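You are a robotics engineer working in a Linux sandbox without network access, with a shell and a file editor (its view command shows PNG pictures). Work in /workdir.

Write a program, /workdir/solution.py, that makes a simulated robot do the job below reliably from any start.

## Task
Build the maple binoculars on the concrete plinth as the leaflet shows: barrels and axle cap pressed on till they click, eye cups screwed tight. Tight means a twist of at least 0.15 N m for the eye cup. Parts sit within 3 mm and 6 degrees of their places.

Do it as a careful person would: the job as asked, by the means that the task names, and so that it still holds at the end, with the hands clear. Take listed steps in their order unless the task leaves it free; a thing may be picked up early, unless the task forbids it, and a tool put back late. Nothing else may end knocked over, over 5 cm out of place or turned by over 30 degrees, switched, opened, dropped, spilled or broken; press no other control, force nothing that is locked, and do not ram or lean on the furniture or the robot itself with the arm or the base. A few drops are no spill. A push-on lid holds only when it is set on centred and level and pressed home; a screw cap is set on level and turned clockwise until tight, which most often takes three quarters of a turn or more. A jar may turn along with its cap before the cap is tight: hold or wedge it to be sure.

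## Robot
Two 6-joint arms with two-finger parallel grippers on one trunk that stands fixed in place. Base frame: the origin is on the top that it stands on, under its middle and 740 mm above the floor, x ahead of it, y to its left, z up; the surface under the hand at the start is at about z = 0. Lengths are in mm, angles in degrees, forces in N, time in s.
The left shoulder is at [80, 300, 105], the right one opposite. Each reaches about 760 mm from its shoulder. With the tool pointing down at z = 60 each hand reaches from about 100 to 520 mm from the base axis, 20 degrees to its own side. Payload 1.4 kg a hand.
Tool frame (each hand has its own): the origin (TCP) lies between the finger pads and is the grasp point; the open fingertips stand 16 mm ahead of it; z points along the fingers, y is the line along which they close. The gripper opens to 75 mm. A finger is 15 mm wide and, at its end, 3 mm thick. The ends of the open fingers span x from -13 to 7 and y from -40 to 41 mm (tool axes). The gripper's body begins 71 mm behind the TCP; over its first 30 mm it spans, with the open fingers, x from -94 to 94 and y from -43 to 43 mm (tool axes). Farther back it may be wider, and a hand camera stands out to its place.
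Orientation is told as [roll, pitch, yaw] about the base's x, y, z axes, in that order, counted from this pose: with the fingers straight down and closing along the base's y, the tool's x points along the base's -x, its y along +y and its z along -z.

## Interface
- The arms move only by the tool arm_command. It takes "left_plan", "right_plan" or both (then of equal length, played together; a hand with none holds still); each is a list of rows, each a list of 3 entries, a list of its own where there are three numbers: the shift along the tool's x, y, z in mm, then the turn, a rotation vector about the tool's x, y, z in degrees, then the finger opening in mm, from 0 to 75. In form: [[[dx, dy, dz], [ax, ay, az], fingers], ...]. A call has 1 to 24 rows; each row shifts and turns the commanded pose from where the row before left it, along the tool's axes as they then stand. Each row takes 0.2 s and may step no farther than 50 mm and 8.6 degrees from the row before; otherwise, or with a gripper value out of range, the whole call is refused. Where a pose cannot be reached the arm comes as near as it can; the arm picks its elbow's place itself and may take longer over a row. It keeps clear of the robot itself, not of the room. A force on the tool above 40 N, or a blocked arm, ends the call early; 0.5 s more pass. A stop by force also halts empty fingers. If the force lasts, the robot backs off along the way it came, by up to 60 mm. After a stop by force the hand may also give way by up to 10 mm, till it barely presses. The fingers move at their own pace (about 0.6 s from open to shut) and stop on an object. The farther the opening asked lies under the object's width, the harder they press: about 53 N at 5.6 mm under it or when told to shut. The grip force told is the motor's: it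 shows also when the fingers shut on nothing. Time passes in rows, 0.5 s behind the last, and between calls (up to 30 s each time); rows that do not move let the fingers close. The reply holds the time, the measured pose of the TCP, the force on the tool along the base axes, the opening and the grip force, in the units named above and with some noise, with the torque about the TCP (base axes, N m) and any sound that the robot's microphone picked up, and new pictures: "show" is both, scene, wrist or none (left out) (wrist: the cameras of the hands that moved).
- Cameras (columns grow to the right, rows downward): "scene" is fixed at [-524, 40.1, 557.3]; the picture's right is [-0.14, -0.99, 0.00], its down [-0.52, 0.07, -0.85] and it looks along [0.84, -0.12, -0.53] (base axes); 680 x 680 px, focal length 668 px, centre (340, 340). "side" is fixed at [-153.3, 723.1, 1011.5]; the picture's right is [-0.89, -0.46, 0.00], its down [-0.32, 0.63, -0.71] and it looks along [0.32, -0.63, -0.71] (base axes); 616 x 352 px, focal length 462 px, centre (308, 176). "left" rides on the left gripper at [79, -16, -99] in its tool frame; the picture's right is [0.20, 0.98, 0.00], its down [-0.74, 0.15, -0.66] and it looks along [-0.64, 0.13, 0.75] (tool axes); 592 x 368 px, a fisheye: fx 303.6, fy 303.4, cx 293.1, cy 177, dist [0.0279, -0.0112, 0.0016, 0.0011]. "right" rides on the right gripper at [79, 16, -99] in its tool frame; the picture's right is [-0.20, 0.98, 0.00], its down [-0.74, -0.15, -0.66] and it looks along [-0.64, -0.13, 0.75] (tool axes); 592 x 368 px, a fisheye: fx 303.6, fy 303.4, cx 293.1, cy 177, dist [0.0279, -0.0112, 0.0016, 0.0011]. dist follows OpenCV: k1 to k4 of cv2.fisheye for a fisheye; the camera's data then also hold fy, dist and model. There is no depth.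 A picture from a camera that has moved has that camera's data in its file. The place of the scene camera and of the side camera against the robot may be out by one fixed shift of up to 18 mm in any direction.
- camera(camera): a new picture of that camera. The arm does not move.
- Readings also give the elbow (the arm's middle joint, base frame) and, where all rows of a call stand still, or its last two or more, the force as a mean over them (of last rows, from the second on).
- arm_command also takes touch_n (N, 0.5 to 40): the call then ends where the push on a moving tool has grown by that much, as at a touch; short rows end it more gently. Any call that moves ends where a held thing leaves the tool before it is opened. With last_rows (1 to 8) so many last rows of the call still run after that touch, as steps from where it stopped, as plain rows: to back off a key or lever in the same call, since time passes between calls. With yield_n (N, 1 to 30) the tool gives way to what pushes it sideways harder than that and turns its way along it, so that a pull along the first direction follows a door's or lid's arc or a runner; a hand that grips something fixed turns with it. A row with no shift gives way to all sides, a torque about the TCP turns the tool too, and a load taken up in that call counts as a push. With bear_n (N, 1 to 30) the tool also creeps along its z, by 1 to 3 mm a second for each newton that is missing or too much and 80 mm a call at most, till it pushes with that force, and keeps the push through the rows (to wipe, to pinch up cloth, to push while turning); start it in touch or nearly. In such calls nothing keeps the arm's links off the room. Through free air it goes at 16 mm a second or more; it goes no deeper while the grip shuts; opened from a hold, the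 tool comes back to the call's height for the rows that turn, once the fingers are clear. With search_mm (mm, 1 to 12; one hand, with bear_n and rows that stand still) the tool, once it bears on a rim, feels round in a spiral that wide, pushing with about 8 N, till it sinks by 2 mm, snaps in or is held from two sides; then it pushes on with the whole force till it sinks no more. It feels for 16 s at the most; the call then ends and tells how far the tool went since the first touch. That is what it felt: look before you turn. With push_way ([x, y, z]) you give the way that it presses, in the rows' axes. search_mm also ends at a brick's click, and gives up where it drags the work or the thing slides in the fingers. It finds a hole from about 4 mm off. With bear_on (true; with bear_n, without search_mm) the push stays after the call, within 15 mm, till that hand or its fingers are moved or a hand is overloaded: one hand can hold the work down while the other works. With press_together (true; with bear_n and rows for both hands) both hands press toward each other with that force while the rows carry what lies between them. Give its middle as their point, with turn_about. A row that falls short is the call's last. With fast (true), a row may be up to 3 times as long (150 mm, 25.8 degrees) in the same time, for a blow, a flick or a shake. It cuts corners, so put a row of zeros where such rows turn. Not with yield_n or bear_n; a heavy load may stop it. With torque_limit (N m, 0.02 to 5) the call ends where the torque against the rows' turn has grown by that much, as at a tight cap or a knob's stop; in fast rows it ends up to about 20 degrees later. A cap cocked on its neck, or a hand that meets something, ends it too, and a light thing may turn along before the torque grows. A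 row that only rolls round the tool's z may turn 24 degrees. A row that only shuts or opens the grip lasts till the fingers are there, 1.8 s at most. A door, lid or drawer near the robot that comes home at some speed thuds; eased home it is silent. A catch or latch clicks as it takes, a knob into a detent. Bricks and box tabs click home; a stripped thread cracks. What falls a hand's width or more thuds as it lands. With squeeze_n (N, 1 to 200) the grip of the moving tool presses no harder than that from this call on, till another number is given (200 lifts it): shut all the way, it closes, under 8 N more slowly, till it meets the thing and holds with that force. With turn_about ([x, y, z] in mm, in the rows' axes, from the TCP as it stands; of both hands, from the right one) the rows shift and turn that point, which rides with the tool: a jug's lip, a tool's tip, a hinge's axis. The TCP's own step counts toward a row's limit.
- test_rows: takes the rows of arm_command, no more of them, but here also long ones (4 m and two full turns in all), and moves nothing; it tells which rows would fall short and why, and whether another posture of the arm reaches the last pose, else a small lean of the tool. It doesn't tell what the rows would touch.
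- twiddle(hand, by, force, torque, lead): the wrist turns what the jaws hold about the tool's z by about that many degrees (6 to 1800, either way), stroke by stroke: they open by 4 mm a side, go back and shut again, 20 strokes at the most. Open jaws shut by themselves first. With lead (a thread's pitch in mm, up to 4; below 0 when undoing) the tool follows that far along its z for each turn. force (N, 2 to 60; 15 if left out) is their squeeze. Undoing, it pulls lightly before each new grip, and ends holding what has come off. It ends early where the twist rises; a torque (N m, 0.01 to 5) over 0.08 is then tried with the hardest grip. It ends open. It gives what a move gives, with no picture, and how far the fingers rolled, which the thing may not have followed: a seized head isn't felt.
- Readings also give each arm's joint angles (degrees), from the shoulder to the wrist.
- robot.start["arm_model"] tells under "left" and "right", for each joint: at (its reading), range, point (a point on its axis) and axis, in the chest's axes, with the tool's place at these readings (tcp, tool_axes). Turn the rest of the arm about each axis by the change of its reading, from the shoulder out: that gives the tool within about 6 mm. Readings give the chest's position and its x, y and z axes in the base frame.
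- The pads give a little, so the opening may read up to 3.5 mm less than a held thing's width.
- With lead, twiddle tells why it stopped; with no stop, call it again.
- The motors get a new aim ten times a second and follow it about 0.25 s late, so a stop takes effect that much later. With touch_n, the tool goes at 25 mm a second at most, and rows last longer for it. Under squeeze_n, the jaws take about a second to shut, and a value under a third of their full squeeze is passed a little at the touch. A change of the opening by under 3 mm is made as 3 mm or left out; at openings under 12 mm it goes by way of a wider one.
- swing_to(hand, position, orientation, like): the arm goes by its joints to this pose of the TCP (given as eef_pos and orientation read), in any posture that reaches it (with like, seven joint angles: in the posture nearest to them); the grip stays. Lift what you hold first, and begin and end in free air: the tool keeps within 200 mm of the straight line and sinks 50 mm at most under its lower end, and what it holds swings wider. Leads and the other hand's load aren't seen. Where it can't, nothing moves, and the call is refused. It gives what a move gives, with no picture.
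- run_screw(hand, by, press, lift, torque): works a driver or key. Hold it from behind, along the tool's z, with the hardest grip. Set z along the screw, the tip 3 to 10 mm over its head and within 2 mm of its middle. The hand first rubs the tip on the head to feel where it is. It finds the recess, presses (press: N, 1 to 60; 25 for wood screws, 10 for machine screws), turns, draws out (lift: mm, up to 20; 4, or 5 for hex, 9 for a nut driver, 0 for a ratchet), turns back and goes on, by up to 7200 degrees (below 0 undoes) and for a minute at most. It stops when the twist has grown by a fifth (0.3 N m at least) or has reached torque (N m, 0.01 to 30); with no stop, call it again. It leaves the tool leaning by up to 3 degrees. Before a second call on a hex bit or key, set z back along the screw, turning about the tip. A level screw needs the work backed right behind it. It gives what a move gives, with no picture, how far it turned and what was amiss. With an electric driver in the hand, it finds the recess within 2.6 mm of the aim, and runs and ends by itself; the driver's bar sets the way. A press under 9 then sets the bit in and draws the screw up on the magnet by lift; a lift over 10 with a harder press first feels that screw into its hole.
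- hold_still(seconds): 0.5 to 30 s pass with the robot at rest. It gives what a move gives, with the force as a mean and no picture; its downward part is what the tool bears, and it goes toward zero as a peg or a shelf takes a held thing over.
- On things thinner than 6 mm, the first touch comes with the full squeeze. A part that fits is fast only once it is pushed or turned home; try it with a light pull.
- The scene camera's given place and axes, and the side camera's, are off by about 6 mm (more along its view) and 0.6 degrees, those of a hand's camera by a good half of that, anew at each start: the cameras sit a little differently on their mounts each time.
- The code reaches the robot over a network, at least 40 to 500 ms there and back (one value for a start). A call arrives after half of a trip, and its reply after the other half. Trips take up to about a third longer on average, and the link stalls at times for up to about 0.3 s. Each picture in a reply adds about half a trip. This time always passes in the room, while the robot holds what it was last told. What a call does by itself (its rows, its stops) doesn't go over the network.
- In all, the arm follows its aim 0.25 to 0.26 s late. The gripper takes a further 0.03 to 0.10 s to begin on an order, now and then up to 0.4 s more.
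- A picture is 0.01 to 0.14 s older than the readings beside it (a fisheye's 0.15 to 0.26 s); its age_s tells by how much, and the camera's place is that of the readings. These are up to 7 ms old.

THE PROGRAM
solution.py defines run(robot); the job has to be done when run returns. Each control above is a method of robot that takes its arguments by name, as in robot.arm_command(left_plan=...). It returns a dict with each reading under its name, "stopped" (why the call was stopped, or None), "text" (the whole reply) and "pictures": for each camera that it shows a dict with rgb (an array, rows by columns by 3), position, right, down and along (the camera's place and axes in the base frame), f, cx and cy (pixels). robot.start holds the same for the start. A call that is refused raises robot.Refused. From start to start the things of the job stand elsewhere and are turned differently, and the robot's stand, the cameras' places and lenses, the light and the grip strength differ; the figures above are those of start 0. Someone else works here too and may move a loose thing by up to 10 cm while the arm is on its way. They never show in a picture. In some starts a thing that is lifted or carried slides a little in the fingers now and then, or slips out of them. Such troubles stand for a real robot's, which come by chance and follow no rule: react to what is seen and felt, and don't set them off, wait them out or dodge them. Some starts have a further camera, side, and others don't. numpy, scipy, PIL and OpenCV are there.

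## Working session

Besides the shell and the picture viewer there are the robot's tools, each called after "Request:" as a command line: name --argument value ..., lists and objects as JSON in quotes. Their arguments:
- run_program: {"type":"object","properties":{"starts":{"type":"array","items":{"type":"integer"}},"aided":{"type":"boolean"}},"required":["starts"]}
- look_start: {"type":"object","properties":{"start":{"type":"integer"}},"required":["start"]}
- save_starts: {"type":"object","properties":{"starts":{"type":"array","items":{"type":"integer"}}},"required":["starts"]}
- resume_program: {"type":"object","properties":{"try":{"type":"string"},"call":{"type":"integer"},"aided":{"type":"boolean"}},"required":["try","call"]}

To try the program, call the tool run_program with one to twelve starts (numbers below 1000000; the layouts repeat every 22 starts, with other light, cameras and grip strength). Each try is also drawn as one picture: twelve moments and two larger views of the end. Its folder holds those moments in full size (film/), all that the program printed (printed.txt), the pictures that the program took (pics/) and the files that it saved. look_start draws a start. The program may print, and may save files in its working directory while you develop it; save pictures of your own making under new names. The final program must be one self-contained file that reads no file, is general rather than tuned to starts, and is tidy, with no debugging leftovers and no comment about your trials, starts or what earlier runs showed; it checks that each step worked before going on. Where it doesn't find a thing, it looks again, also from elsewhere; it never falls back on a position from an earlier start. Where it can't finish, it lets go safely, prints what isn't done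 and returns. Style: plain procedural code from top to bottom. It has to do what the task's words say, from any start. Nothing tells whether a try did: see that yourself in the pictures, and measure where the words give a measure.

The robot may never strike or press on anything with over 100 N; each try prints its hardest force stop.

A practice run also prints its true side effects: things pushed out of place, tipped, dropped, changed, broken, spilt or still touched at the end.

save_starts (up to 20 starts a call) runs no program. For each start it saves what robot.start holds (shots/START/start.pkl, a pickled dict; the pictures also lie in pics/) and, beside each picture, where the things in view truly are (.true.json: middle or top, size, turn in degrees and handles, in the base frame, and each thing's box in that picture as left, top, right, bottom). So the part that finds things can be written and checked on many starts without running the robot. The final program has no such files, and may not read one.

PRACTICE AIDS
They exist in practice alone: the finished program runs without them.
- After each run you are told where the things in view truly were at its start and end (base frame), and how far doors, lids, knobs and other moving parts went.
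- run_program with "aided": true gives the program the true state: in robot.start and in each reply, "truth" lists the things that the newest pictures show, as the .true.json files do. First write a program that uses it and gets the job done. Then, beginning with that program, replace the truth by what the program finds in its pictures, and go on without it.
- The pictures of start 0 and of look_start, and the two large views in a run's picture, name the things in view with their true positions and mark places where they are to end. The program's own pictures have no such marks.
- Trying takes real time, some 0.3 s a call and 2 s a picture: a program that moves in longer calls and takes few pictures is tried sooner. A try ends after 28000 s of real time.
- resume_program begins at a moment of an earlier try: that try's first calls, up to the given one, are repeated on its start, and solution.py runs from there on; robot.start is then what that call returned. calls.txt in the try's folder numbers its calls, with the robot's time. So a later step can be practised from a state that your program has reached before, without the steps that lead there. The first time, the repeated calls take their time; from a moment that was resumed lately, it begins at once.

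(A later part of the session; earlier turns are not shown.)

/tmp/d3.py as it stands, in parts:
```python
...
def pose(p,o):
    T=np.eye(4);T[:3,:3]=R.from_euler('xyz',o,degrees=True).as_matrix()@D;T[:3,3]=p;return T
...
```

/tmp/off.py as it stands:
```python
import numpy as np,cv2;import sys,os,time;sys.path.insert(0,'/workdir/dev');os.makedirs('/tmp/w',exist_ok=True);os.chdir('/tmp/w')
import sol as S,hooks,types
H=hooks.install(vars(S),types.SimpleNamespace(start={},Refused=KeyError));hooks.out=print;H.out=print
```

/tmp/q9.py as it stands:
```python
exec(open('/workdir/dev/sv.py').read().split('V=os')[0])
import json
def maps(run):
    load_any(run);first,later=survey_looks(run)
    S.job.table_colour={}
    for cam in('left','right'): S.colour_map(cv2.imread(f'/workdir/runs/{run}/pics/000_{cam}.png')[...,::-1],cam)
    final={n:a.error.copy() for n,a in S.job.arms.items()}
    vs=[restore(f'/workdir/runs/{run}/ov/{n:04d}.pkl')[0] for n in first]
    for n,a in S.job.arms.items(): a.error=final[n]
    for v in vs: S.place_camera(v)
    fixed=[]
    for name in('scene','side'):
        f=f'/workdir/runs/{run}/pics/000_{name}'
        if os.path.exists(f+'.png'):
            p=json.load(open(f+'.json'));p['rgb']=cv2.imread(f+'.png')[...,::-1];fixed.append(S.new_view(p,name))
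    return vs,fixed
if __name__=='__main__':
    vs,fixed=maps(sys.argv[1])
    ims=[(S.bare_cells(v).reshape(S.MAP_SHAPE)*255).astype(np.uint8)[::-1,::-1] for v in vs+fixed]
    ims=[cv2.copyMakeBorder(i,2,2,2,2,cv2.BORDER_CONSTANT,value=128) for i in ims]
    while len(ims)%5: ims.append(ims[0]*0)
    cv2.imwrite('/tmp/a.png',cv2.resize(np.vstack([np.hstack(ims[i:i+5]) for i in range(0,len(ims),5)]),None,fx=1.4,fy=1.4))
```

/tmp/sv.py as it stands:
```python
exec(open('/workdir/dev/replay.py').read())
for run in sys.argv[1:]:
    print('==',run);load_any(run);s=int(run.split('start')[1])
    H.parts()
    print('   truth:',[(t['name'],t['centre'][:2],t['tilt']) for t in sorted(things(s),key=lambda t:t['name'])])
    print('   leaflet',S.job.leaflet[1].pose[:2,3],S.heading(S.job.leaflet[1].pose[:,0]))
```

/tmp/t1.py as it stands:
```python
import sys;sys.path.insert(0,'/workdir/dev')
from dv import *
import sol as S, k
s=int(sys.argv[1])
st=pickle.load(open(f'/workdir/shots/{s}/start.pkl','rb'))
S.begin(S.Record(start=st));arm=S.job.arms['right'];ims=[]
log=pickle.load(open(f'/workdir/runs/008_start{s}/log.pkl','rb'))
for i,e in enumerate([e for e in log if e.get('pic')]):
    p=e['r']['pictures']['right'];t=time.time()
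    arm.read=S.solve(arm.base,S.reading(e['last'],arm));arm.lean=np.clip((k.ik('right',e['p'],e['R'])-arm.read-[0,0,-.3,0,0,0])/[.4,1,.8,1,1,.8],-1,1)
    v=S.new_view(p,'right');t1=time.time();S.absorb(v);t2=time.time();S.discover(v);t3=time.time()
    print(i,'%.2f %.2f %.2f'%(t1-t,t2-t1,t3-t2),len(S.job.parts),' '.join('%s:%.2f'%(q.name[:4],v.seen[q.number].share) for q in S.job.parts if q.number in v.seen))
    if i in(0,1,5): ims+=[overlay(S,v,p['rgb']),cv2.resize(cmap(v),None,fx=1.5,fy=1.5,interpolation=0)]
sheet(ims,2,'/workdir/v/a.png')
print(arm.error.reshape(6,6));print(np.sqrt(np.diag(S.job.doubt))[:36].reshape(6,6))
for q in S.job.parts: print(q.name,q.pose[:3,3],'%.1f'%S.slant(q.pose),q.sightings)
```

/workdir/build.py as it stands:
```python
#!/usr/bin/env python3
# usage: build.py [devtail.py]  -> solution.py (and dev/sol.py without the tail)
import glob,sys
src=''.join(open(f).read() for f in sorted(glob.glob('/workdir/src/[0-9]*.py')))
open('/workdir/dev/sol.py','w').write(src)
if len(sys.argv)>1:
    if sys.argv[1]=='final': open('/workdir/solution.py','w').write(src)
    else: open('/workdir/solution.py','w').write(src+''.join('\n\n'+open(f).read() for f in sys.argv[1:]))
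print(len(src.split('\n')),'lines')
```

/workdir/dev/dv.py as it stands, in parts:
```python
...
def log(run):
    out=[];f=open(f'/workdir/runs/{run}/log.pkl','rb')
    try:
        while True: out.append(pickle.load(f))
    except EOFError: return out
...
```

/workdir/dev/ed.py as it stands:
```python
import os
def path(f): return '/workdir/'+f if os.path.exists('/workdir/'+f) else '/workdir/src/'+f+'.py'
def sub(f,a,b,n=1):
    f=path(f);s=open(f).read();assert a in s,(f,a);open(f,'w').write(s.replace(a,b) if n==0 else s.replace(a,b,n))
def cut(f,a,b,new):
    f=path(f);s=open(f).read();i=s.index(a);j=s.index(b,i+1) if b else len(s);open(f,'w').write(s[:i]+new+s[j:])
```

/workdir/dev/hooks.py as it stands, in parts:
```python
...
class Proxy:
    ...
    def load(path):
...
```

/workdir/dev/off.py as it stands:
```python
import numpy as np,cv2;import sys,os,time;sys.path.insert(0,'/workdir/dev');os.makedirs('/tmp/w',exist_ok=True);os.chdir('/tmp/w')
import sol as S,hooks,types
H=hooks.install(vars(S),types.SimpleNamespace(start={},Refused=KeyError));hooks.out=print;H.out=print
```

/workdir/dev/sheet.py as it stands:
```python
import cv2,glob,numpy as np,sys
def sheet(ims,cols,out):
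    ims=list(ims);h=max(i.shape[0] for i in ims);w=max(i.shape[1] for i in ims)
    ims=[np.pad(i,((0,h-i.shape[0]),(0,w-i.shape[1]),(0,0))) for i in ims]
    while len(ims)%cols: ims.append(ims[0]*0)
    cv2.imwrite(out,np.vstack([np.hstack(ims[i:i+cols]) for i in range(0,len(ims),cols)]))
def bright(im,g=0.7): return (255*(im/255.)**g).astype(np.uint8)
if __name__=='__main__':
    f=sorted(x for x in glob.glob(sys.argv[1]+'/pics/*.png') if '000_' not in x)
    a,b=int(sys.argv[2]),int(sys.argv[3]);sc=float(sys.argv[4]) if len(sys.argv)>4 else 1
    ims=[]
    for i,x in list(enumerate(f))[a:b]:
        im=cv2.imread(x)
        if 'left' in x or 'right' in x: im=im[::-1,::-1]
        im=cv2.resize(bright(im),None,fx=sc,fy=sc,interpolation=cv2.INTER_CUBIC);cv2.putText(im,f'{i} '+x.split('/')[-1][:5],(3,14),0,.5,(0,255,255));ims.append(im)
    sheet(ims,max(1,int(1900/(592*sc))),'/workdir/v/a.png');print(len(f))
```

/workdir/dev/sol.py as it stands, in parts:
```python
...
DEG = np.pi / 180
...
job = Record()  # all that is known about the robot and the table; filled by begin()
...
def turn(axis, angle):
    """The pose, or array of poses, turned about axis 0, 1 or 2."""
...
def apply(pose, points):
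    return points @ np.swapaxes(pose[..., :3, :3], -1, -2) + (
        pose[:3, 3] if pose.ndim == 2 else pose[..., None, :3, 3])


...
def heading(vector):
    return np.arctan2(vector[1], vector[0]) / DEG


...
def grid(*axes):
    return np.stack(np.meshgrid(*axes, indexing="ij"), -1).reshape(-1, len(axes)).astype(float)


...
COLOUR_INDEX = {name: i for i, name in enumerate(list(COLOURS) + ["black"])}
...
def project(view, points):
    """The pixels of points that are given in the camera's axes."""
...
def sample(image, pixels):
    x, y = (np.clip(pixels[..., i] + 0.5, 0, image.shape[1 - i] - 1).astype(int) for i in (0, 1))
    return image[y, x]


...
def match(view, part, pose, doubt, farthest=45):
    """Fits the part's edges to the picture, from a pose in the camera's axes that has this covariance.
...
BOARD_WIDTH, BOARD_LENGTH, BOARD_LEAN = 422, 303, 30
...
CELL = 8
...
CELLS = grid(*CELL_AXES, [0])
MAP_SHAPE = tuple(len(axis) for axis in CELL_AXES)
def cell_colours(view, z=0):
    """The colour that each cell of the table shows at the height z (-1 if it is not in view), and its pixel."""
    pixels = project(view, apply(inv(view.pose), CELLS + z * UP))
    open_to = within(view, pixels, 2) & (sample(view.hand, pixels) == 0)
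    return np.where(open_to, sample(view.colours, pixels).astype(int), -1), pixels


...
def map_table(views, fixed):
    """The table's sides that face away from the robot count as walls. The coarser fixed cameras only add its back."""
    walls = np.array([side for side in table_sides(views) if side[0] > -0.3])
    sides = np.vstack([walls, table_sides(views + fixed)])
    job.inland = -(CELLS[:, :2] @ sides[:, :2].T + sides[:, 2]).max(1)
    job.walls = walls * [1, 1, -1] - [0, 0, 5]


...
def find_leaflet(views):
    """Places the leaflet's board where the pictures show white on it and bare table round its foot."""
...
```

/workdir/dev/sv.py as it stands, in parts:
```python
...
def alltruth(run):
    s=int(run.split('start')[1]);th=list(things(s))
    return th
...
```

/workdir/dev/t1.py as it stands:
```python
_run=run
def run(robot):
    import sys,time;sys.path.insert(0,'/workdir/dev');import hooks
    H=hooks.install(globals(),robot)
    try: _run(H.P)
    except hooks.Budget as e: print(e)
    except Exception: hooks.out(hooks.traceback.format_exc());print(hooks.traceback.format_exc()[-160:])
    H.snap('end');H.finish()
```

```bash
cd /workdir; cat > /tmp/q12.py <<'EOF'
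import sys;sys.path.insert(0,'/workdir/dev')
from dv import *
import re,os
nr=0
for d in sorted(glob.glob('/workdir/runs/0[234]*')):
    run=os.path.basename(d)
    if not os.path.exists(d+'/log.txt'): continue
    txt=open(d+'/log.txt').read().split('\n')
    pr=open(d+'/printed.txt').read() if os.path.exists(d+'/printed.txt') else ''
    nr+=1;pk=None;npk=0
    for i,l in enumerate(txt):
        m=re.match(r'\[(\d+)\]\s+pick (right|left) ([a-z ]+)\d+ at (.*?) slant (\d+) w (\d+) cost \S+ tilt (-?\d+)',l)
        if m: pk=m;npk+=1
        if 'PRINT' in l and ('slipped' in l or 'slid' in l) and pk:
            nxt=None
            for l2 in txt[i:]:
                m2=re.match(r'\[(\d+)\]\s+pick (right|left) ([a-z ]+)\d+ at (.*?) slant (\d+)',l2)
                if m2 and m2[3]==pk[3]: nxt=m2;break
            f=lambda m:np.array(m[4].strip('[]').split(),float)
            print(run,'pick#',npk,pk[3],'slant',pk[5],'w',pk[6],'tilt',pk[7],'slid' if 'slid' in l else 'SLIP','->',nxt and ('%.0f mm slant %s'%(np.linalg.norm(f(nxt)-f(pk)),nxt[5])),'| built' if 'are built' in pr else '| NOT')
print(nr)
EOF
python3 /tmp/q12.py; grep -h "slipped\|slid" runs/045*/printed.txt runs/046*/printed.txt
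```

```text
028_start9 pick# 7 barrel slant 0 w 16 tilt 17 SLIP -> 271 mm slant 0 | NOT
035_start27 pick# 2 barrel slant 102 w 56 tilt -27 SLIP -> 106 mm slant 100 | NOT
035_start27 pick# 3 barrel slant 100 w 56 tilt 50 SLIP -> 55 mm slant 101 | NOT
035_start34 pick# 3 eye cup slant 83 w 26 tilt 42 SLIP -> None | NOT
038_start24 pick# 11 barrel slant 0 w 16 tilt 17 SLIP -> 1 mm slant 0 | NOT
038_start30 pick# 8 barrel slant 0 w 16 tilt 17 SLIP -> 199 mm slant 0 | built
038_start34 pick# 9 barrel slant 0 w 16 tilt 17 SLIP -> 54 mm slant 0 | built
039_start20 pick# 9 bridge slant 0 w 42 tilt 17 SLIP -> 1 mm slant 0 | built
039_start20 pick# 17 axle cap slant 0 w 16 tilt 25 SLIP -> 7 mm slant 90 | built
039_start21 pick# 17 axle cap slant 0 w 16 tilt 35 SLIP -> 9 mm slant 90 | NOT
039_start21 pick# 24 short eyepiece slant 1 w 24 tilt 35 SLIP -> 6 mm slant 90 | NOT
039_start22 pick# 11 bridge slant 0 w 42 tilt 17 SLIP -> 1 mm slant 0 | built
039_start22 pick# 17 dioptre ring slant 0 w 26 tilt 25 SLIP -> 1 mm slant 0 | built
039_start23 pick# 3 lens hood slant 0 w 56 tilt 17 SLIP -> 252 mm slant 0 | built
039_start23 pick# 17 dioptre ring slant 0 w 26 tilt 25 SLIP -> 1 mm slant 0 | built
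039_start24 pick# 7 lens slant 0 w 41 tilt 17 SLIP -> 7 mm slant 0 | NOT
039_start24 pick# 12 bridge slant 0 w 42 tilt 17 SLIP -> 2 mm slant 0 | NOT
039_start24 pick# 15 prism housing slant 0 w 48 tilt 10 SLIP -> 28 mm slant 0 | NOT
039_start25 pick# 4 lens hood slant 0 w 56 tilt 17 SLIP -> 258 mm slant 0 | built
039_start25 pick# 5 lens hood slant 0 w 56 tilt 17 SLIP -> 1 mm slant 0 | built
039_start25 pick# 22 dioptre ring slant 0 w 26 tilt 35 SLIP -> 1 mm slant 0 | built
039_start27 pick# 17 dioptre ring slant 0 w 26 tilt 25 SLIP -> 3 mm slant 0 | built
039_start27 pick# 21 long eyepiece slant 0 w 24 tilt 25 SLIP -> 12 mm slant 90 | built
039_start31 pick# 13 yoke slant 0 w 30 tilt 35 SLIP -> 3 mm slant 0 | NOT
039_start31 pick# 18 dioptre ring slant 0 w 26 tilt 25 SLIP -> 1 mm slant 0 | NOT
039_start32 pick# 14 focus ring slant 0 w 26 tilt 35 SLIP -> 55 mm slant 0 | built
039_start32 pick# 20 short eyepiece slant 0 w 24 tilt 35 SLIP -> 2 mm slant 0 | built
039_start37 pick# 20 short eyepiece slant 0 w 24 tilt 25 SLIP -> 11 mm slant 90 | built
039_start37 pick# 23 eye cup slant 0 w 31 tilt 25 SLIP -> 448 mm slant 0 | built
039_start39 pick# 7 lens slant 0 w 41 tilt 17 SLIP -> 2 mm slant 0 | built
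039_start39 pick# 13 prism housing slant 0 w 48 tilt 17 SLIP -> 466 mm slant 0 | built
039_start40 pick# 10 prism housing slant 0 w 48 tilt 17 SLIP -> 1 mm slant 0 | built
039_start40 pick# 20 long eyepiece slant 0 w 24 tilt 44 SLIP -> 7 mm slant 0 | built
040_start44 pick# 11 bridge slant 0 w 42 tilt 10 SLIP -> 8 mm slant 0 | built
040_start44 pick# 18 axle cap slant 0 w 16 tilt 25 SLIP -> 0 mm slant 0 | built
040_start46 pick# 16 prism housing slant 0 w 48 tilt 17 SLIP -> None | NOT
040_start48 pick# 11 prism housing slant 0 w 48 tilt 10 SLIP -> 287 mm slant 0 | built
040_start50 pick# 10 bridge slant 0 w 42 tilt 17 SLIP -> 27 mm slant 0 | built
040_start51 pick# 16 focus ring slant 0 w 26 tilt 25 SLIP -> 2 mm slant 0 | built
040_start52 pick# 16 focus ring slant 0 w 26 tilt 25 SLIP -> 1 mm slant 0 | built
040_start53 pick# 11 prism housing slant 0 w 48 tilt 25 SLIP -> 168 mm slant 0 | built
040_start56 pick# 8 barrel slant 0 w 16 tilt 25 SLIP -> 1 mm slant 0 | built
040_start56 pick# 20 short eyepiece slant 0 w 24 tilt 25 SLIP -> 2 mm slant 0 | built
040_start57 pick# 15 dioptre ring slant 0 w 26 tilt 25 SLIP -> 2 mm slant 0 | built
040_start58 pick# 10 bridge slant 0 w 42 tilt 17 SLIP -> 1 mm slant 0 | built
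040_start63 pick# 3 lens hood slant 0 w 56 tilt 17 SLIP -> 317 mm slant 0 | NOT
040_start65 pick# 6 lens slant 0 w 41 tilt 17 SLIP -> 493 mm slant 0 | built
041_start46 pick# 10 prism housing slant 90 w 8 tilt 38 SLIP -> None | NOT
043_start73 pick# 11 barrel slant 0 w 16 tilt 25 SLIP -> 11 mm slant 0 | built
047_start128 pick# 7 barrel slant 0 w 16 tilt 17 SLIP -> 161 mm slant 0 | built
047_start90 pick# 12 bridge slant 0 w 42 tilt 17 SLIP -> 3 mm slant 0 | NOT
047_start90 pick# 15 prism housing slant 0 w 48 tilt 17 SLIP -> None | NOT
047_start95 pick# 2 barrel slant 101 w 56 tilt -39 SLIP -> 50 mm slant 101 | built
047_start95 pick# 3 barrel slant 101 w 56 tilt 43 SLIP -> 212 mm slant 101 | built
047_start95 pick# 4 barrel slant 101 w 56 tilt 31 SLIP -> 2 mm slant 101 | built
047_start97 pick# 8 barrel slant 0 w 16 tilt 17 SLIP -> 28 mm slant 0 | built
130
Trying again: the barrel has slipped out.
Trying again: the barrel has slipped out.
Trying again: the barrel has slipped out.
Trying again: the barrel has slipped out.
Trying again: the dioptre ring has slipped out.grep: runs/046*/printed.txt: No such file or directory
```

```bash
cd /workdir; cat /tmp/q4.py; python3 /tmp/q4.py 047 2>&1 | cut -c1-220 | tail -50
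```

```text
import sys;sys.path.insert(0,'/workdir/dev')
from dv import *
import re,os
for d in sorted(sum([glob.glob('/workdir/runs/'+a+'*') for a in sys.argv[1:]],[])):
    run=os.path.basename(d)
    if not os.path.exists(d+'/log.txt'): continue
    txt=open(d+'/log.txt').read().split('\n');L={x[0]:x for x in log(run)};free=[]
    for l in txt:
        m=re.match(r'\[(\d+)\]\s+turn_through -> (\w+) Tz (\[.*?\])',l)
        if not m: continue
        tz=eval(m[3])
        if m[2]=='False': free.append(max(tz[1:] or [0]));continue
        n=int(m[1]);out=[]
        for k in(n,n+3):
            t=L[k][3].get('truth') or [];y=lambda nm:[x['yaw'] for x in t if x['name'].endswith(nm)]
            if not y('plinth'): out.append(None);continue
            p=y('plinth')[0];w=lambda a:int((a-p+90)%180-90)
            out.append(([w(a) for a in y('bridge')+y('yoke')+y('housing')],[int(a) for a in y('cup')]))
        print(run[4:],'n',len(free),'free max',[x for x in free if x][-4:],'last',tz[-6:],*out);free=[]
start128 n 13 free max [] last [0.22, 0.31, 0.33, 0.4, 0.41, 0.51] ([-3, -4, -4, -9], [171]) ([1, 2, 0, -2], [171])
start128 n 15 free max [0.41] last [-0.13, 0.44, 0.53] ([-5, -4, -10, -8], [-96]) ([1, 3, -3, -2], [-89])
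start129 n 13 free max [] last [-0.06, 0.3, 0.37, 0.43, 0.45] ([-2, -3, -2, -8], [-44]) ([1, 2, -1, -3], [-44])
start129 n 14 free max [] last [-0.12, 0.32, 0.4, 0.49, 0.5] ([-2, -1, -7, -6], [95]) ([1, 3, -3, -2], [100])
start88 n 14 free max [0.39] last [-0.13, 0.52] ([-2, -3, -1, -7], [-147]) ([0, 1, 0, -4], [-147])
start88 n 14 free max [] last [-0.09, 0.29, 0.36, 0.36, 0.47] ([-3, -2, -7, -6], [124]) ([1, 2, -3, -2], [128])
start89 n 14 free max [0.46] last [-0.07, 0.42, 0.48, 0.53] ([-7, -8, -6, -12], [5]) ([0, 1, 0, -4], [14])
start89 n 14 free max [] last [-0.06, 0.38, 0.43, 0.56] ([-3, -2, -7, -6], [12]) ([1, 2, -4, -2], [16])
start91 n 14 free max [] last [-0.06, 0.54] ([-3, -5, -9, -2], [-140]) ([-1, -1, -5, -3], [-136])
start91 n 14 free max [] last [-0.09, 0.47, 0.53] ([-4, -4, -8, -9], [-139]) ([2, 2, -2, -3], [-132])
start92 n 13 free max [] last [-0.05, 0.39, 0.46, 0.54] ([-4, -5, -3, -10], [-28]) ([0, 1, -1, -4], [-22])
start92 n 14 free max [] last [-0.05, 0.34, 0.38, 0.43, 0.5] ([-3, -2, -7, -7], [-25]) ([2, 3, -2, -2], [-20])
start93 n 13 free max [] last [-0.09, 0.4, 0.45, 0.49] ([-3, -4, -2, -8], [175]) ([0, 0, -1, -4], [175])
start93 n 14 free max [] last [-0.09, 0.36, 0.4, 0.43] ([-3, -3, -8, -7], [144]) ([1, 2, -3, -2], [149])
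start94 n 14 free max [] last [-0.07, 0.38, 0.42, 0.49] ([-4, -5, -9, -3], [103]) ([-1, 1, -3, -1], [103])
start94 n 14 free max [] last [-0.11, 0.41, 0.51] ([-3, -1, -5, -7], [111]) ([1, 3, -1, -3], [115])
start95 n 14 free max [] last [-0.06, 0.44, 0.49, 0.55] ([-4, -5, -9, -2], [-92]) ([0, 1, -4, -1], [-87])
start95 n 14 free max [] last [-0.09, 0.49, 0.54] ([-3, -2, -6, -7], [-89]) ([2, 3, -2, -3], [-85])
start96 n 13 free max [] last [-0.15, 0.24, 0.28, 0.38, 0.36, 0.43] ([-3, -4, -2, -9], [61]) ([0, 1, 0, -4], [61])
start96 n 14 free max [] last [-0.14, 0.26, 0.31, 0.36, 0.39, 0.46] ([-3, -3, -7, -7], [-156]) ([1, 2, -3, -3], [-151])
start97 n 14 free max [0.42] last [-0.07, 0.49, 0.58] ([-4, -5, -3, -10], [-127]) ([-1, 1, -1, -4], [-127])
start97 n 14 free max [] last [-0.06, 0.38, 0.41, 0.38] ([-3, -2, -8, -6], [-85]) ([0, 2, -4, -3], [-81])
```

```bash
cd /workdir; python3 - <<'EOF'
import sys;sys.path.insert(0,'dev')
from ed import sub
sub('6_survey','''        return (np.minimum(white, 3) / 3 - 3 * np.minimum(bare, 2) / 2).reshape(MAP_SHAPE), np.minimum(bare, 1).reshape(MAP_SHAPE)
''','''        white, bare = white.reshape(MAP_SHAPE), bare.reshape(MAP_SHAPE)
        return np.minimum(white, 3) / 3 - 3 * np.minimum(bare, 2) / 2, np.minimum(bare, 1)
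''')
sub('7_hand','''            found.append(Record(arm=arm, tools=group.tools[order], tilts=group.tilts[order], cost=cost[order], width=group.width))
''','''            found.append(Record(arm=arm, tools=group.tools[order], tilts=group.tilts[order], cost=cost[order],
                                width=group.width))
''')
EOF
./build.py dev/t1.py; cat > /tmp/q13.py <<'EOF'
exec(open('/tmp/q9.py').read().split("if __name__")[0])
for run in sys.argv[1:]:
    vs,fixed=maps(run);old=S.job.leaflet[1].pose;w=S.job.walls
    S.map_table(vs,fixed);S.find_leaflet(vs);new=S.job.leaflet[1].pose
    th=np.array([t['centre'] for t in alltruth(run)]);c=np.round((th[:,:2]-S.CELLS[0,:2])/8).astype(int)
    nrm=new[:2,0];reach=lambda W:(W[:,2]-new[:2,3]@W[:,:2].T)[W[:,:2]@nrm>0.9].min()
    print(run,'leaflet moved',(new-old)[:2,3],'%.1f'%(S.heading(new[:,0])-S.heading(old[:,0])),'wall behind leaflet old %.0f new %.0f'%(reach(w),reach(S.job.walls)),'least inland of things %.0f'%S.job.inland.reshape(S.MAP_SHAPE)[c[:,0],c[:,1]].min(),flush=True)
EOF
ls /tmp/tb | sed 's/.pkl//' | xargs -P2 -n 21 python3 /tmp/q13.py
```

```text
2651 lines
041_start44 leaflet moved [8. 0.] -1.5 wall behind leaflet old 261 new 249 least inland of things 115
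043_start69 leaflet moved [0. 0.] -1.5 wall behind leaflet old 222 new 219 least inland of things 206
041_start45 leaflet moved [8. 0.] -3.0 wall behind leaflet old 216 new 211 least inland of things 221
043_start70 leaflet moved [16.  0.] 0.0 wall behind leaflet old 204 new 211 least inland of things 187
041_start46 leaflet moved [0. 0.] 0.0 wall behind leaflet old 221 new 220 least inland of things 128
043_start71 leaflet moved [8. 8.] 0.0 wall behind leaflet old 208 new 212 least inland of things 147
041_start47 leaflet moved [-8.  0.] 0.0 wall behind leaflet old 226 new 221 least inland of things 189
043_start72 leaflet moved [ 8. -8.] 1.5 wall behind leaflet old 238 new 213 least inland of things 175
041_start48 leaflet moved [-8.  0.] 0.0 wall behind leaflet old 218 new 213 least inland of things 175
043_start73 leaflet moved [0. 8.] -3.0 wall behind leaflet old 215 new 227 least inland of things 152
041_start49 leaflet moved [ 0. -8.] 0.0 wall behind leaflet old 213 new 209 least inland of things 158
043_start74 leaflet moved [0. 0.] 0.0 wall behind leaflet old 211 new 216 least inland of things 172
041_start50 leaflet moved [-16.   0.] -1.5 wall behind leaflet old 214 new 216 least inland of things 170
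041_start51 leaflet moved [ 0. -8.] 3.0 wall behind leaflet old 235 new 219 least inland of things 144
043_start75 leaflet moved [8. 8.] -4.5 wall behind leaflet old 224 new 221 least inland of things 187
041_start52 leaflet moved [0. 0.] 0.0 wall behind leaflet old 205 new 204 least inland of things 166
043_start76 leaflet moved [8. 0.] 1.5 wall behind leaflet old 200 new 208 least inland of things 165
041_start53 leaflet moved [8. 0.] -4.5 wall behind leaflet old 224 new 219 least inland of things 184
043_start77 leaflet moved [0. 8.] 0.0 wall behind leaflet old 216 new 221 least inland of things 147
042_start46 leaflet moved [0. 0.] 0.0 wall behind leaflet old 221 new 221 least inland of things 128
047_start128 leaflet moved [ 8. -8.] 0.0 wall behind leaflet old 216 new 209 least inland of things 144
042_start51 leaflet moved [0. 0.] 0.0 wall behind leaflet old 235 new 225 least inland of things 157
047_start129 leaflet moved [0. 0.] 1.5 wall behind leaflet old 227 new 221 least inland of things 213
042_start52 leaflet moved [ 0. -8.] 3.0 wall behind leaflet old 204 new 207 least inland of things 166
047_start88 leaflet moved [8. 0.] 0.0 wall behind leaflet old 248 new 250 least inland of things 107
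042_start54 leaflet moved [ 0. -8.] 1.5 wall behind leaflet old 209 new 209 least inland of things 152
047_start89 leaflet moved [16. -8.] -1.5 wall behind leaflet old 214 new 212 least inland of things 204
042_start55 leaflet moved [8. 0.] -1.5 wall behind leaflet old 224 new 212 least inland of things 139
047_start90 leaflet moved [-8.  0.] -1.5 wall behind leaflet old 295 new 225 least inland of things 119
042_start58 leaflet moved [0. 0.] 0.0 wall behind leaflet old 224 new 221 least inland of things 136
047_start91 leaflet moved [16. -8.] 1.5 wall behind leaflet old 233 new 223 least inland of things 184
042_start60 leaflet moved [8. 0.] 3.0 wall behind leaflet old 227 new 224 least inland of things 159
047_start92 leaflet moved [8. 0.] 1.5 wall behind leaflet old 210 new 216 least inland of things 179
042_start62 leaflet moved [ 8. -8.] 0.0 wall behind leaflet old 209 new 208 least inland of things 143
047_start93 leaflet moved [0. 0.] 0.0 wall behind leaflet old 210 new 210 least inland of things 130
043_start66 leaflet moved [0. 0.] 0.0 wall behind leaflet old 255 new 253 least inland of things 113
047_start94 leaflet moved [ 8. -8.] -4.5 wall behind leaflet old 233 new 214 least inland of things 175
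043_start67 leaflet moved [0. 0.] 3.0 wall behind leaflet old 228 new 219 least inland of things 193
047_start95 leaflet moved [8. 0.] 1.5 wall behind leaflet old 212 new 220 least inland of things 159
043_start68 leaflet moved [-8. -8.] 0.0 wall behind leaflet old 231 new 227 least inland of things 130
047_start96 leaflet moved [16.  0.] 7.5 wall behind leaflet old 907 new 900 least inland of things 176
047_start97 leaflet moved [ 0. -8.] 0.0 wall behind leaflet old 224 new 221 least inland of things 187
```

```bash
cd /workdir; cat > /tmp/q14.py <<'EOF'
exec(open('/tmp/q9.py').read().split("if __name__")[0])
run=sys.argv[1]
vs,fixed=maps(run);old=S.job.leaflet[0].pose;print(old[:3,3],S.heading(S.job.leaflet[1].pose[:,0]))
S.map_table(vs,fixed);S.find_leaflet(vs);new=S.job.leaflet[0].pose;print(new[:3,3],S.heading(S.job.leaflet[1].pose[:,0]));print(S.job.walls)
ims=[]
for v in vs:
    im=np.clip(v.tone[...,::-1],0,255).astype(np.uint8).copy()
    pts=np.vstack([S.grid([0],np.linspace(-211,211,60),[0,303]),S.grid([0],[-211,211],np.linspace(0,303,40))])
    P=S.apply(S.inv(v.pose)@old,pts)
    for q in S.project(v,P[P[:,2]>0]): cv2.circle(im,tuple(int(x) for x in q),2,(0,255,255),-1)
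    ims.append(cv2.resize(im,None,fx=.7,fy=.7))
while len(ims)%4: ims.append(ims[0]*0)
cv2.imwrite('/tmp/a.png',np.vstack([np.hstack(ims[i:i+4]) for i in range(0,len(ims),4)]))
EOF
python3 /tmp/q14.py 047_start96
```

```text
[ 708. -496.    0.] 70.0
[ 724. -496.    0.] 77.5
[[   1.     -0.03  751.09]
 [   1.     -0.    759.  ]
 [   0.95    0.32  841.23]
 [   0.      1.    411.  ]
 [   0.04    1.    435.45]
 [   0.98   -0.2   869.68]
 [   1.     -0.04  761.06]
 [   0.45   -0.89 1070.1 ]
 [  -0.     -1.    843.  ]
 [  -0.05   -1.    820.59]
 [  -0.04   -1.    822.64]]
```

View /tmp/a.png

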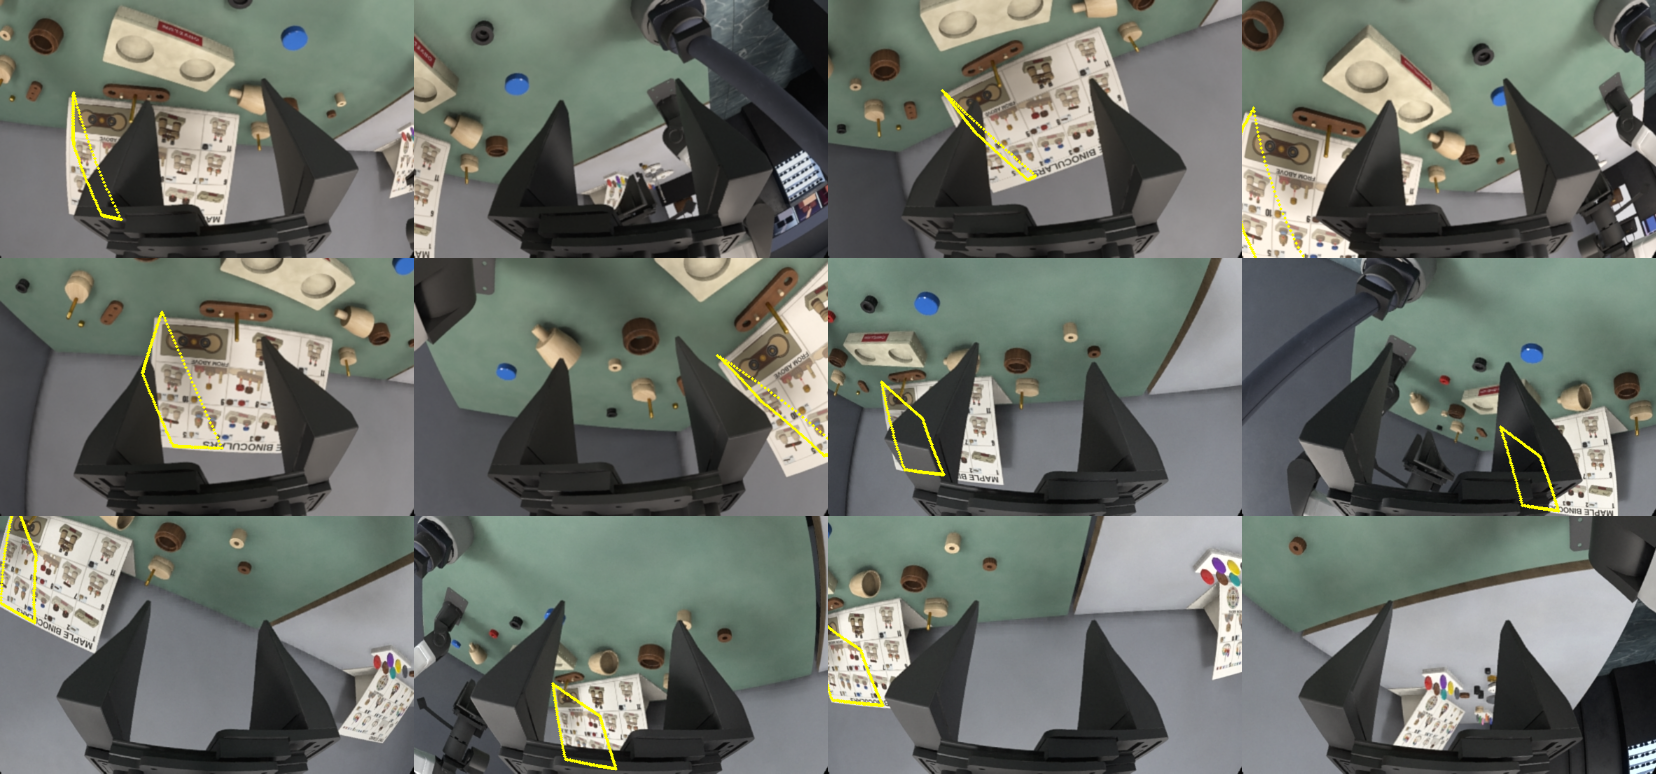

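```bash
cd /workdir; cat > /tmp/q15.py <<'EOF'
exec(open('/tmp/q9.py').read().split("if __name__")[0])
os.makedirs('/tmp/lf',exist_ok=True)
for run in sys.argv[1:]:
    vs,fixed=maps(run);S.map_table(vs,fixed)
    ev={}
    for z in (0,10,35,60,90,120,155,190,220,250):
        W=[];B=[];Z=[]
        for view in vs:
            colours, pixels = S.cell_colours(view, z)
            br=(np.log(S.sample(view.tone[..., 1], pixels)) - view.light)
            W.append(colours.astype(np.int8));B.append(np.clip(br*50,-127,127).astype(np.int8))
        ev[z]=np.array(W),np.array(B)
    pickle.dump(dict(ev=ev,inland=S.job.inland,walls=S.job.walls,old=S.job.leaflet[1].pose),open('/tmp/lf/%s.pkl'%run,'wb'))
EOF
ls /tmp/tb | sed 's/.pkl//' | xargs -P2 -n 21 python3 /tmp/q15.py; df -h /tmp | tail -1
cat > /tmp/q16.py <<'EOF'
exec(open('/tmp/off.py').read())
import pickle,glob
from sol import *
def scores(d,foot,rim):
    def evidence(z):
        c,b=d['ev'][z]
        white=((c>0)&(c<=COLOUR_INDEX['concrete'])&(b>12)).sum(0).reshape(MAP_SHAPE).astype(np.float32);bare=(c==0).sum(0).reshape(MAP_SHAPE).astype(np.float32)
        return np.minimum(white, 3) / 3 - 3 * np.minimum(bare, 2) / 2, np.minimum(bare, 1)
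    across = np.linspace(-0.48, 0.48, 13) * BOARD_WIDTH
    probes = [(evidence(z)[0], grid([z * np.tan(BOARD_LEAN * DEG) + 4], across)) for z in (10, 60, 120, 190, 250)]
    around = np.vstack([grid([-8, -24], across), grid([10, 40], np.array([-1, 1]) * (BOARD_WIDTH / 2 + 12))])
    probes.append((evidence(0)[1], around))
    if foot: probes.append((np.minimum(d['inland'].reshape(MAP_SHAPE),0).astype(np.float32),grid([0,150],across[[0,-1]])))
    out=[]
    yaws=np.arange(-80, 80, 1.5)
    for yaw in yaws:
        score = np.zeros(MAP_SHAPE, np.float32)
        for image, points in probes:
            for step in np.round(points @ turn(2, yaw)[:2, :2].T / CELL).astype(int):
                score += np.roll(image, -step, (0, 1))
        out.append(np.where(d['inland'] > 0, score.ravel(), -np.inf))
    out=np.array(out);i,j=np.unravel_index(out.argmax(),out.shape)
    far=(np.abs(yaws-yaws[i])[:,None]>15)|(norm(CELLS-CELLS[j],axis=1)>60)[None]
    w=d['walls'];n=turn(2,yaws[i])[:2,0];k=np.argmax(w[:,:2]@n)
    return '%s yaw %5.1f best %.0f other %.0f wall %.0f'%(CELLS[j,:2],yaws[i],out.max(),out[far].max(),w[k,2]-w[k,:2]@CELLS[j,:2])
for f in sys.argv[1:]:
    d=pickle.load(open(f,'rb'));print(f[8:-4],scores(d,0,0),'|',scores(d,1,0),flush=True)
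EOF
ls /tmp/lf/* | xargs -P2 -n 21 python3 /tmp/q16.py | sort
```

```text
/dev/vda        252G   67G   15G  82% /Traceback (most recent call last):
  File "/tmp/q16.py", line 27, in <module>
    d=pickle.load(open(f,'rb'));print(f[8:-4],scores(d,0,0),'|',scores(d,1,0),flush=True)
                                ~~~~~^^^^^^^^^^^^^^^^^^^^^^^^^^^^^^^^^^^^^^^^^^^^^^^^^^^^
TypeError: install.<locals>.print2() got an unexpected keyword argument 'flush'
Traceback (most recent call last):
  File "/tmp/q16.py", line 27, in <module>
    d=pickle.load(open(f,'rb'));print(f[8:-4],scores(d,0,0),'|',scores(d,1,0),flush=True)
                                ~~~~~^^^^^^^^^^^^^^^^^^^^^^^^^^^^^^^^^^^^^^^^^^^^^^^^^^^^
TypeError: install.<locals>.print2() got an unexpected keyword argument 'flush'
```

```bash
cd /workdir; sed -i 's/^from sol import \*/from sol import *\nfrom builtins import print/' /tmp/q16.py; ls /tmp/lf/* | xargs -P2 -n 21 python3 /tmp/q16.py | sort; du -sh runs /tmp/lf /tmp/tb
```

```text
041_start44 [428. -32.] yaw  47.5 best 79 other 68 wall 255 | [428. -32.] yaw  47.5 best 79 other 66 wall 255
041_start45 [524. -64.] yaw  41.5 best 77 other 69 wall 211 | [524. -64.] yaw  41.5 best 77 other 65 wall 211
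041_start46 [524. -64.] yaw  46.0 best 80 other 75 wall 234 | [524. -64.] yaw  46.0 best 80 other 72 wall 234
041_start47 [ 548. -104.] yaw  46.0 best 72 other 65 wall 233 | [ 548. -104.] yaw  46.0 best 72 other 64 wall 233
041_start48 [516. -64.] yaw  44.5 best 79 other 72 wall 213 | [516. -64.] yaw  44.5 best 79 other 67 wall 213
041_start49 [516. -48.] yaw  47.5 best 76 other 70 wall 220 | [516. -48.] yaw  47.5 best 76 other 65 wall 220
041_start50 [516. -64.] yaw  44.5 best 73 other 69 wall 216 | [516. -64.] yaw  44.5 best 73 other 62 wall 216
041_start51 [524. 192.] yaw  -0.5 best 73 other 68 wall 219 | [524. 192.] yaw  -0.5 best 73 other 60 wall 219
041_start52 [ 532. -232.] yaw  -2.0 best 66 other 60 wall 204 | [ 532. -232.] yaw  -2.0 best 66 other 49 wall 204
041_start53 [516. -88.] yaw  -0.5 best 76 other 69 wall 219 | [516. -88.] yaw  -0.5 best 76 other 58 wall 219
042_start46 [516. -64.] yaw  46.0 best 77 other 68 wall 227 | [516. -64.] yaw  46.0 best 77 other 68 wall 227
042_start51 [524. 200.] yaw  -5.0 best 77 other 73 wall 225 | [524. 200.] yaw  -5.0 best 77 other 65 wall 225
042_start52 [ 532. -224.] yaw  -0.5 best 70 other 69 wall 207 | [ 532. -224.] yaw  -0.5 best 70 other 61 wall 207
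042_start54 [ 524. -216.] yaw  -2.0 best 74 other 72 wall 209 | [ 524. -216.] yaw  -2.0 best 74 other 59 wall 209
042_start55 [508. -72.] yaw  43.0 best 76 other 62 wall 212 | [508. -72.] yaw  43.0 best 76 other 62 wall 212
042_start58 [500. -56.] yaw  46.0 best 77 other 68 wall 232 | [500. -56.] yaw  46.0 best 77 other 68 wall 232
042_start60 [ 516. -224.] yaw   2.5 best 76 other 69 wall 224 | [ 516. -224.] yaw   2.5 best 76 other 61 wall 224
042_start62 [ 524. -112.] yaw  -0.5 best 76 other 67 wall 211 | [ 524. -112.] yaw  -0.5 best 76 other 61 wall 211
043_start66 [428. -32.] yaw  49.0 best 76 other 67 wall 262 | [428. -32.] yaw  49.0 best 76 other 63 wall 262
043_start67 [532. -72.] yaw  46.0 best 77 other 64 wall 228 | [532. -72.] yaw  46.0 best 77 other 64 wall 228
043_start68 [516. -72.] yaw  46.0 best 77 other 66 wall 227 | [516. -72.] yaw  46.0 best 77 other 66 wall 227
043_start69 [ 564. -112.] yaw  47.5 best 74 other 59 wall 227 | [ 564. -112.] yaw  47.5 best 74 other 59 wall 227
043_start70 [532. -56.] yaw  46.0 best 78 other 63 wall 211 | [532. -56.] yaw  46.0 best 78 other 63 wall 211
043_start71 [524. -56.] yaw  46.0 best 77 other 63 wall 214 | [524. -56.] yaw  46.0 best 77 other 63 wall 214
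043_start72 [524. -72.] yaw  43.0 best 76 other 62 wall 213 | [524. -72.] yaw  43.0 best 76 other 62 wall 213
043_start73 [524. 200.] yaw  -3.5 best 77 other 75 wall 253 | [524. 200.] yaw  -3.5 best 77 other 66 wall 253
043_start74 [ 532. -232.] yaw  -0.5 best 69 other 68 wall 219 | [ 532. -232.] yaw  -0.5 best 69 other 57 wall 219
043_start75 [508. -88.] yaw   1.0 best 79 other 65 wall 229 | [508. -88.] yaw   1.0 best 79 other 62 wall 229
043_start76 [ 532. -208.] yaw  -0.5 best 75 other 73 wall 211 | [ 532. -208.] yaw  -0.5 best 75 other 61 wall 211
043_start77 [508. -64.] yaw  43.0 best 75 other 63 wall 224 | [508. -64.] yaw  43.0 best 75 other 63 wall 224
047_start128 [ 524. -120.] yaw  -0.5 best 77 other 65 wall 211 | [ 524. -120.] yaw  -0.5 best 77 other 63 wall 211
047_start129 [508. -64.] yaw  46.0 best 76 other 66 wall 236 | [508. -64.] yaw  46.0 best 76 other 66 wall 236
047_start88 [436. -32.] yaw  49.0 best 77 other 66 wall 317 | [436. -32.] yaw  49.0 best 77 other 66 wall 317
047_start89 [532. -72.] yaw  43.0 best 75 other 63 wall 212 | [532. -72.] yaw  43.0 best 75 other 62 wall 212
047_start90 [516. -64.] yaw  44.5 best 75 other 63 wall 225 | [516. -64.] yaw  44.5 best 75 other 63 wall 225
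047_start91 [ 564. -120.] yaw  47.5 best 78 other 65 wall 233 | [ 564. -120.] yaw  47.5 best 78 other 65 wall 233
047_start92 [524. -56.] yaw  44.5 best 76 other 65 wall 216 | [524. -56.] yaw  44.5 best 76 other 65 wall 216
047_start93 [524. -48.] yaw  46.0 best 75 other 60 wall 210 | [524. -48.] yaw  46.0 best 75 other 60 wall 210
047_start94 [516. -72.] yaw  41.5 best 76 other 60 wall 214 | [516. -72.] yaw  41.5 best 76 other 60 wall 214
047_start95 [532. 192.] yaw  -2.0 best 75 other 71 wall 220 | [532. 192.] yaw  -2.0 best 75 other 62 wall 220
047_start96 [ 724. -496.] yaw  77.5 best 71 other 70 wall 900 | [ 532. -232.] yaw  -0.5 best 70 other 60 wall 227
047_start97 [516. -88.] yaw   1.0 best 78 other 63 wall 221 | [516. -88.] yaw   1.0 best 78 other 60 wall 221
64G	runs
394M	/tmp/lf
42M	/tmp/tb
```

```bash
cd /workdir; python3 - <<'EOF'
import sys;sys.path.insert(0,'dev')
from ed import sub
sub('6_survey','''    """Places the leaflet's board where the pictures show white on it and bare table round its foot."""''',
 '''    """Places the leaflet's board, wholly on the table, where the pictures show white on it and bare table round its foot."""''')
sub('6_survey','''    probes.append((evidence(0)[1], around))
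''','''    probes.append((evidence(0)[1], around))
    probes.append((np.minimum(job.inland, 0).reshape(MAP_SHAPE), grid([0, 150], across[[0, -1]])))
''')
sub('6_survey','''        score = np.where(job.inland > 0, score.ravel(), -np.inf)
''','')
EOF
./build.py dev/t1.py; sed -n '/^def find_leaflet/,/^def free_room/p' src/6_survey.py; ls /tmp/tb | sed 's/.pkl//' | xargs -P2 -n 21 python3 /tmp/q13.py | awk '{print}' | sort | cut -c1-100; du -sh runs/0[0-3]* -c | tail -1
```

```text
2651 lines
def find_leaflet(views):
    """Places the leaflet's board, wholly on the table, where the pictures show white on it and bare table round its foot."""
    def evidence(z):
        white, bare = np.zeros((2, len(CELLS)), np.float32)
        for view in views:
            colours, pixels = cell_colours(view, z)
            bright = np.log(sample(view.tone[..., 1], pixels)) > view.light + 0.25
            white += (colours > 0) & (colours <= COLOUR_INDEX["concrete"]) & bright
            bare += colours == COLOUR_INDEX["table"]
        white, bare = white.reshape(MAP_SHAPE), bare.reshape(MAP_SHAPE)
        return np.minimum(white, 3) / 3 - 3 * np.minimum(bare, 2) / 2, np.minimum(bare, 1)

    across = np.linspace(-0.48, 0.48, 13) * BOARD_WIDTH
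    probes = [(evidence(z)[0], grid([z * np.tan(BOARD_LEAN * DEG) + 4], across)) for z in (10, 60, 120, 190, 250)]
    around = np.vstack([grid([-8, -24], across), grid([10, 40], np.array([-1, 1]) * (BOARD_WIDTH / 2 + 12))])
    probes.append((evidence(0)[1], around))
    probes.append((np.minimum(job.inland, 0).reshape(MAP_SHAPE), grid([0, 150], across[[0, -1]])))
    best = (-np.inf, None)
    for yaw in np.arange(-80, 80, 1.5):
        score = np.zeros(MAP_SHAPE, np.float32)
        for image, points in probes:
            for step in np.round(points @ turn(2, yaw)[:2, :2].T / CELL).astype(int):
                score += np.roll(image, -step, (0, 1))
        if score.max() > best[0]:
            best = (score.max(), (*CELLS[score.argmax(), :2], yaw))
    x, y, yaw = best[1]
    job.leaflet = [fixture(BOARD, board_pose(x, y, yaw)), fixture(STAND, shift(x, y) @ turn(2, yaw))]


def free_room(ignore=None):
041_start44 leaflet moved [8. 0.] -1.5 wall behind leaflet old 261 new 249 least inland of things 11
041_start45 leaflet moved [8. 0.] -3.0 wall behind leaflet old 216 new 211 least inland of things 22
041_start46 leaflet moved [0. 0.] 0.0 wall behind leaflet old 221 new 220 least inland of things 128
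041_start47 leaflet moved [-8.  0.] 0.0 wall behind leaflet old 226 new 221 least inland of things 1
041_start48 leaflet moved [-8.  0.] 0.0 wall behind leaflet old 218 new 213 least inland of things 1
041_start49 leaflet moved [ 0. -8.] 0.0 wall behind leaflet old 213 new 209 least inland of things 1
041_start50 leaflet moved [-16.   0.] -1.5 wall behind leaflet old 214 new 216 least inland of thing
041_start51 leaflet moved [ 0. -8.] 3.0 wall behind leaflet old 235 new 219 least inland of things 1
041_start52 leaflet moved [0. 0.] 0.0 wall behind leaflet old 205 new 204 least inland of things 166
041_start53 leaflet moved [8. 0.] -4.5 wall behind leaflet old 224 new 219 least inland of things 18
042_start46 leaflet moved [0. 0.] 0.0 wall behind leaflet old 221 new 221 least inland of things 128
042_start51 leaflet moved [0. 0.] 0.0 wall behind leaflet old 235 new 225 least inland of things 157
042_start52 leaflet moved [ 0. -8.] 3.0 wall behind leaflet old 204 new 207 least inland of things 1
042_start54 leaflet moved [ 0. -8.] 1.5 wall behind leaflet old 209 new 209 least inland of things 1
042_start55 leaflet moved [8. 0.] -1.5 wall behind leaflet old 224 new 212 least inland of things 13
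042_start58 leaflet moved [0. 0.] 0.0 wall behind leaflet old 224 new 221 least inland of things 136
042_start60 leaflet moved [8. 0.] 3.0 wall behind leaflet old 227 new 224 least inland of things 159
042_start62 leaflet moved [ 8. -8.] 0.0 wall behind leaflet old 209 new 208 least inland of things 1
043_start66 leaflet moved [0. 0.] 0.0 wall behind leaflet old 255 new 253 least inland of things 113
043_start67 leaflet moved [0. 0.] 3.0 wall behind leaflet old 228 new 219 least inland of things 193
043_start68 leaflet moved [-8. -8.] 0.0 wall behind leaflet old 231 new 227 least inland of things 1
043_start69 leaflet moved [0. 0.] -1.5 wall behind leaflet old 222 new 219 least inland of things 20
043_start70 leaflet moved [16.  0.] 0.0 wall behind leaflet old 204 new 211 least inland of things 1
043_start71 leaflet moved [8. 8.] 0.0 wall behind leaflet old 208 new 212 least inland of things 147
043_start72 leaflet moved [ 8. -8.] 1.5 wall behind leaflet old 238 new 213 least inland of things 1
043_start73 leaflet moved [0. 8.] -3.0 wall behind leaflet old 215 new 227 least inland of things 15
043_start74 leaflet moved [0. 0.] 0.0 wall behind leaflet old 211 new 216 least inland of things 172
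043_start75 leaflet moved [8. 8.] -4.5 wall behind leaflet old 224 new 221 least inland of things 18
043_start76 leaflet moved [8. 0.] 1.5 wall behind leaflet old 200 new 208 least inland of things 165
043_start77 leaflet moved [0. 8.] 0.0 wall behind leaflet old 216 new 221 least inland of things 147
047_start128 leaflet moved [ 8. -8.] 0.0 wall behind leaflet old 216 new 209 least inland of things 
047_start129 leaflet moved [0. 0.] 1.5 wall behind leaflet old 227 new 221 least inland of things 21
047_start88 leaflet moved [8. 0.] 0.0 wall behind leaflet old 248 new 250 least inland of things 107
047_start89 leaflet moved [16. -8.] -1.5 wall behind leaflet old 214 new 212 least inland of things 
047_start90 leaflet moved [-8.  0.] -1.5 wall behind leaflet old 295 new 225 least inland of things 
047_start91 leaflet moved [16. -8.] 1.5 wall behind leaflet old 233 new 223 least inland of things 1
047_start92 leaflet moved [8. 0.] 1.5 wall behind leaflet old 210 new 216 least inland of things 179
047_start93 leaflet moved [0. 0.] 0.0 wall behind leaflet old 210 new 210 least inland of things 130
047_start94 leaflet moved [ 8. -8.] -4.5 wall behind leaflet old 233 new 214 least inland of things 
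047_start95 leaflet moved [8. 0.] 1.5 wall behind leaflet old 212 new 220 least inland of things 159
047_start96 leaflet moved [-176.  264.] -70.5 wall behind leaflet old 208 new 213 least inland of th
047_start97 leaflet moved [ 0. -8.] 0.0 wall behind leaflet old 224 new 221 least inland of things 1
33G	total
```

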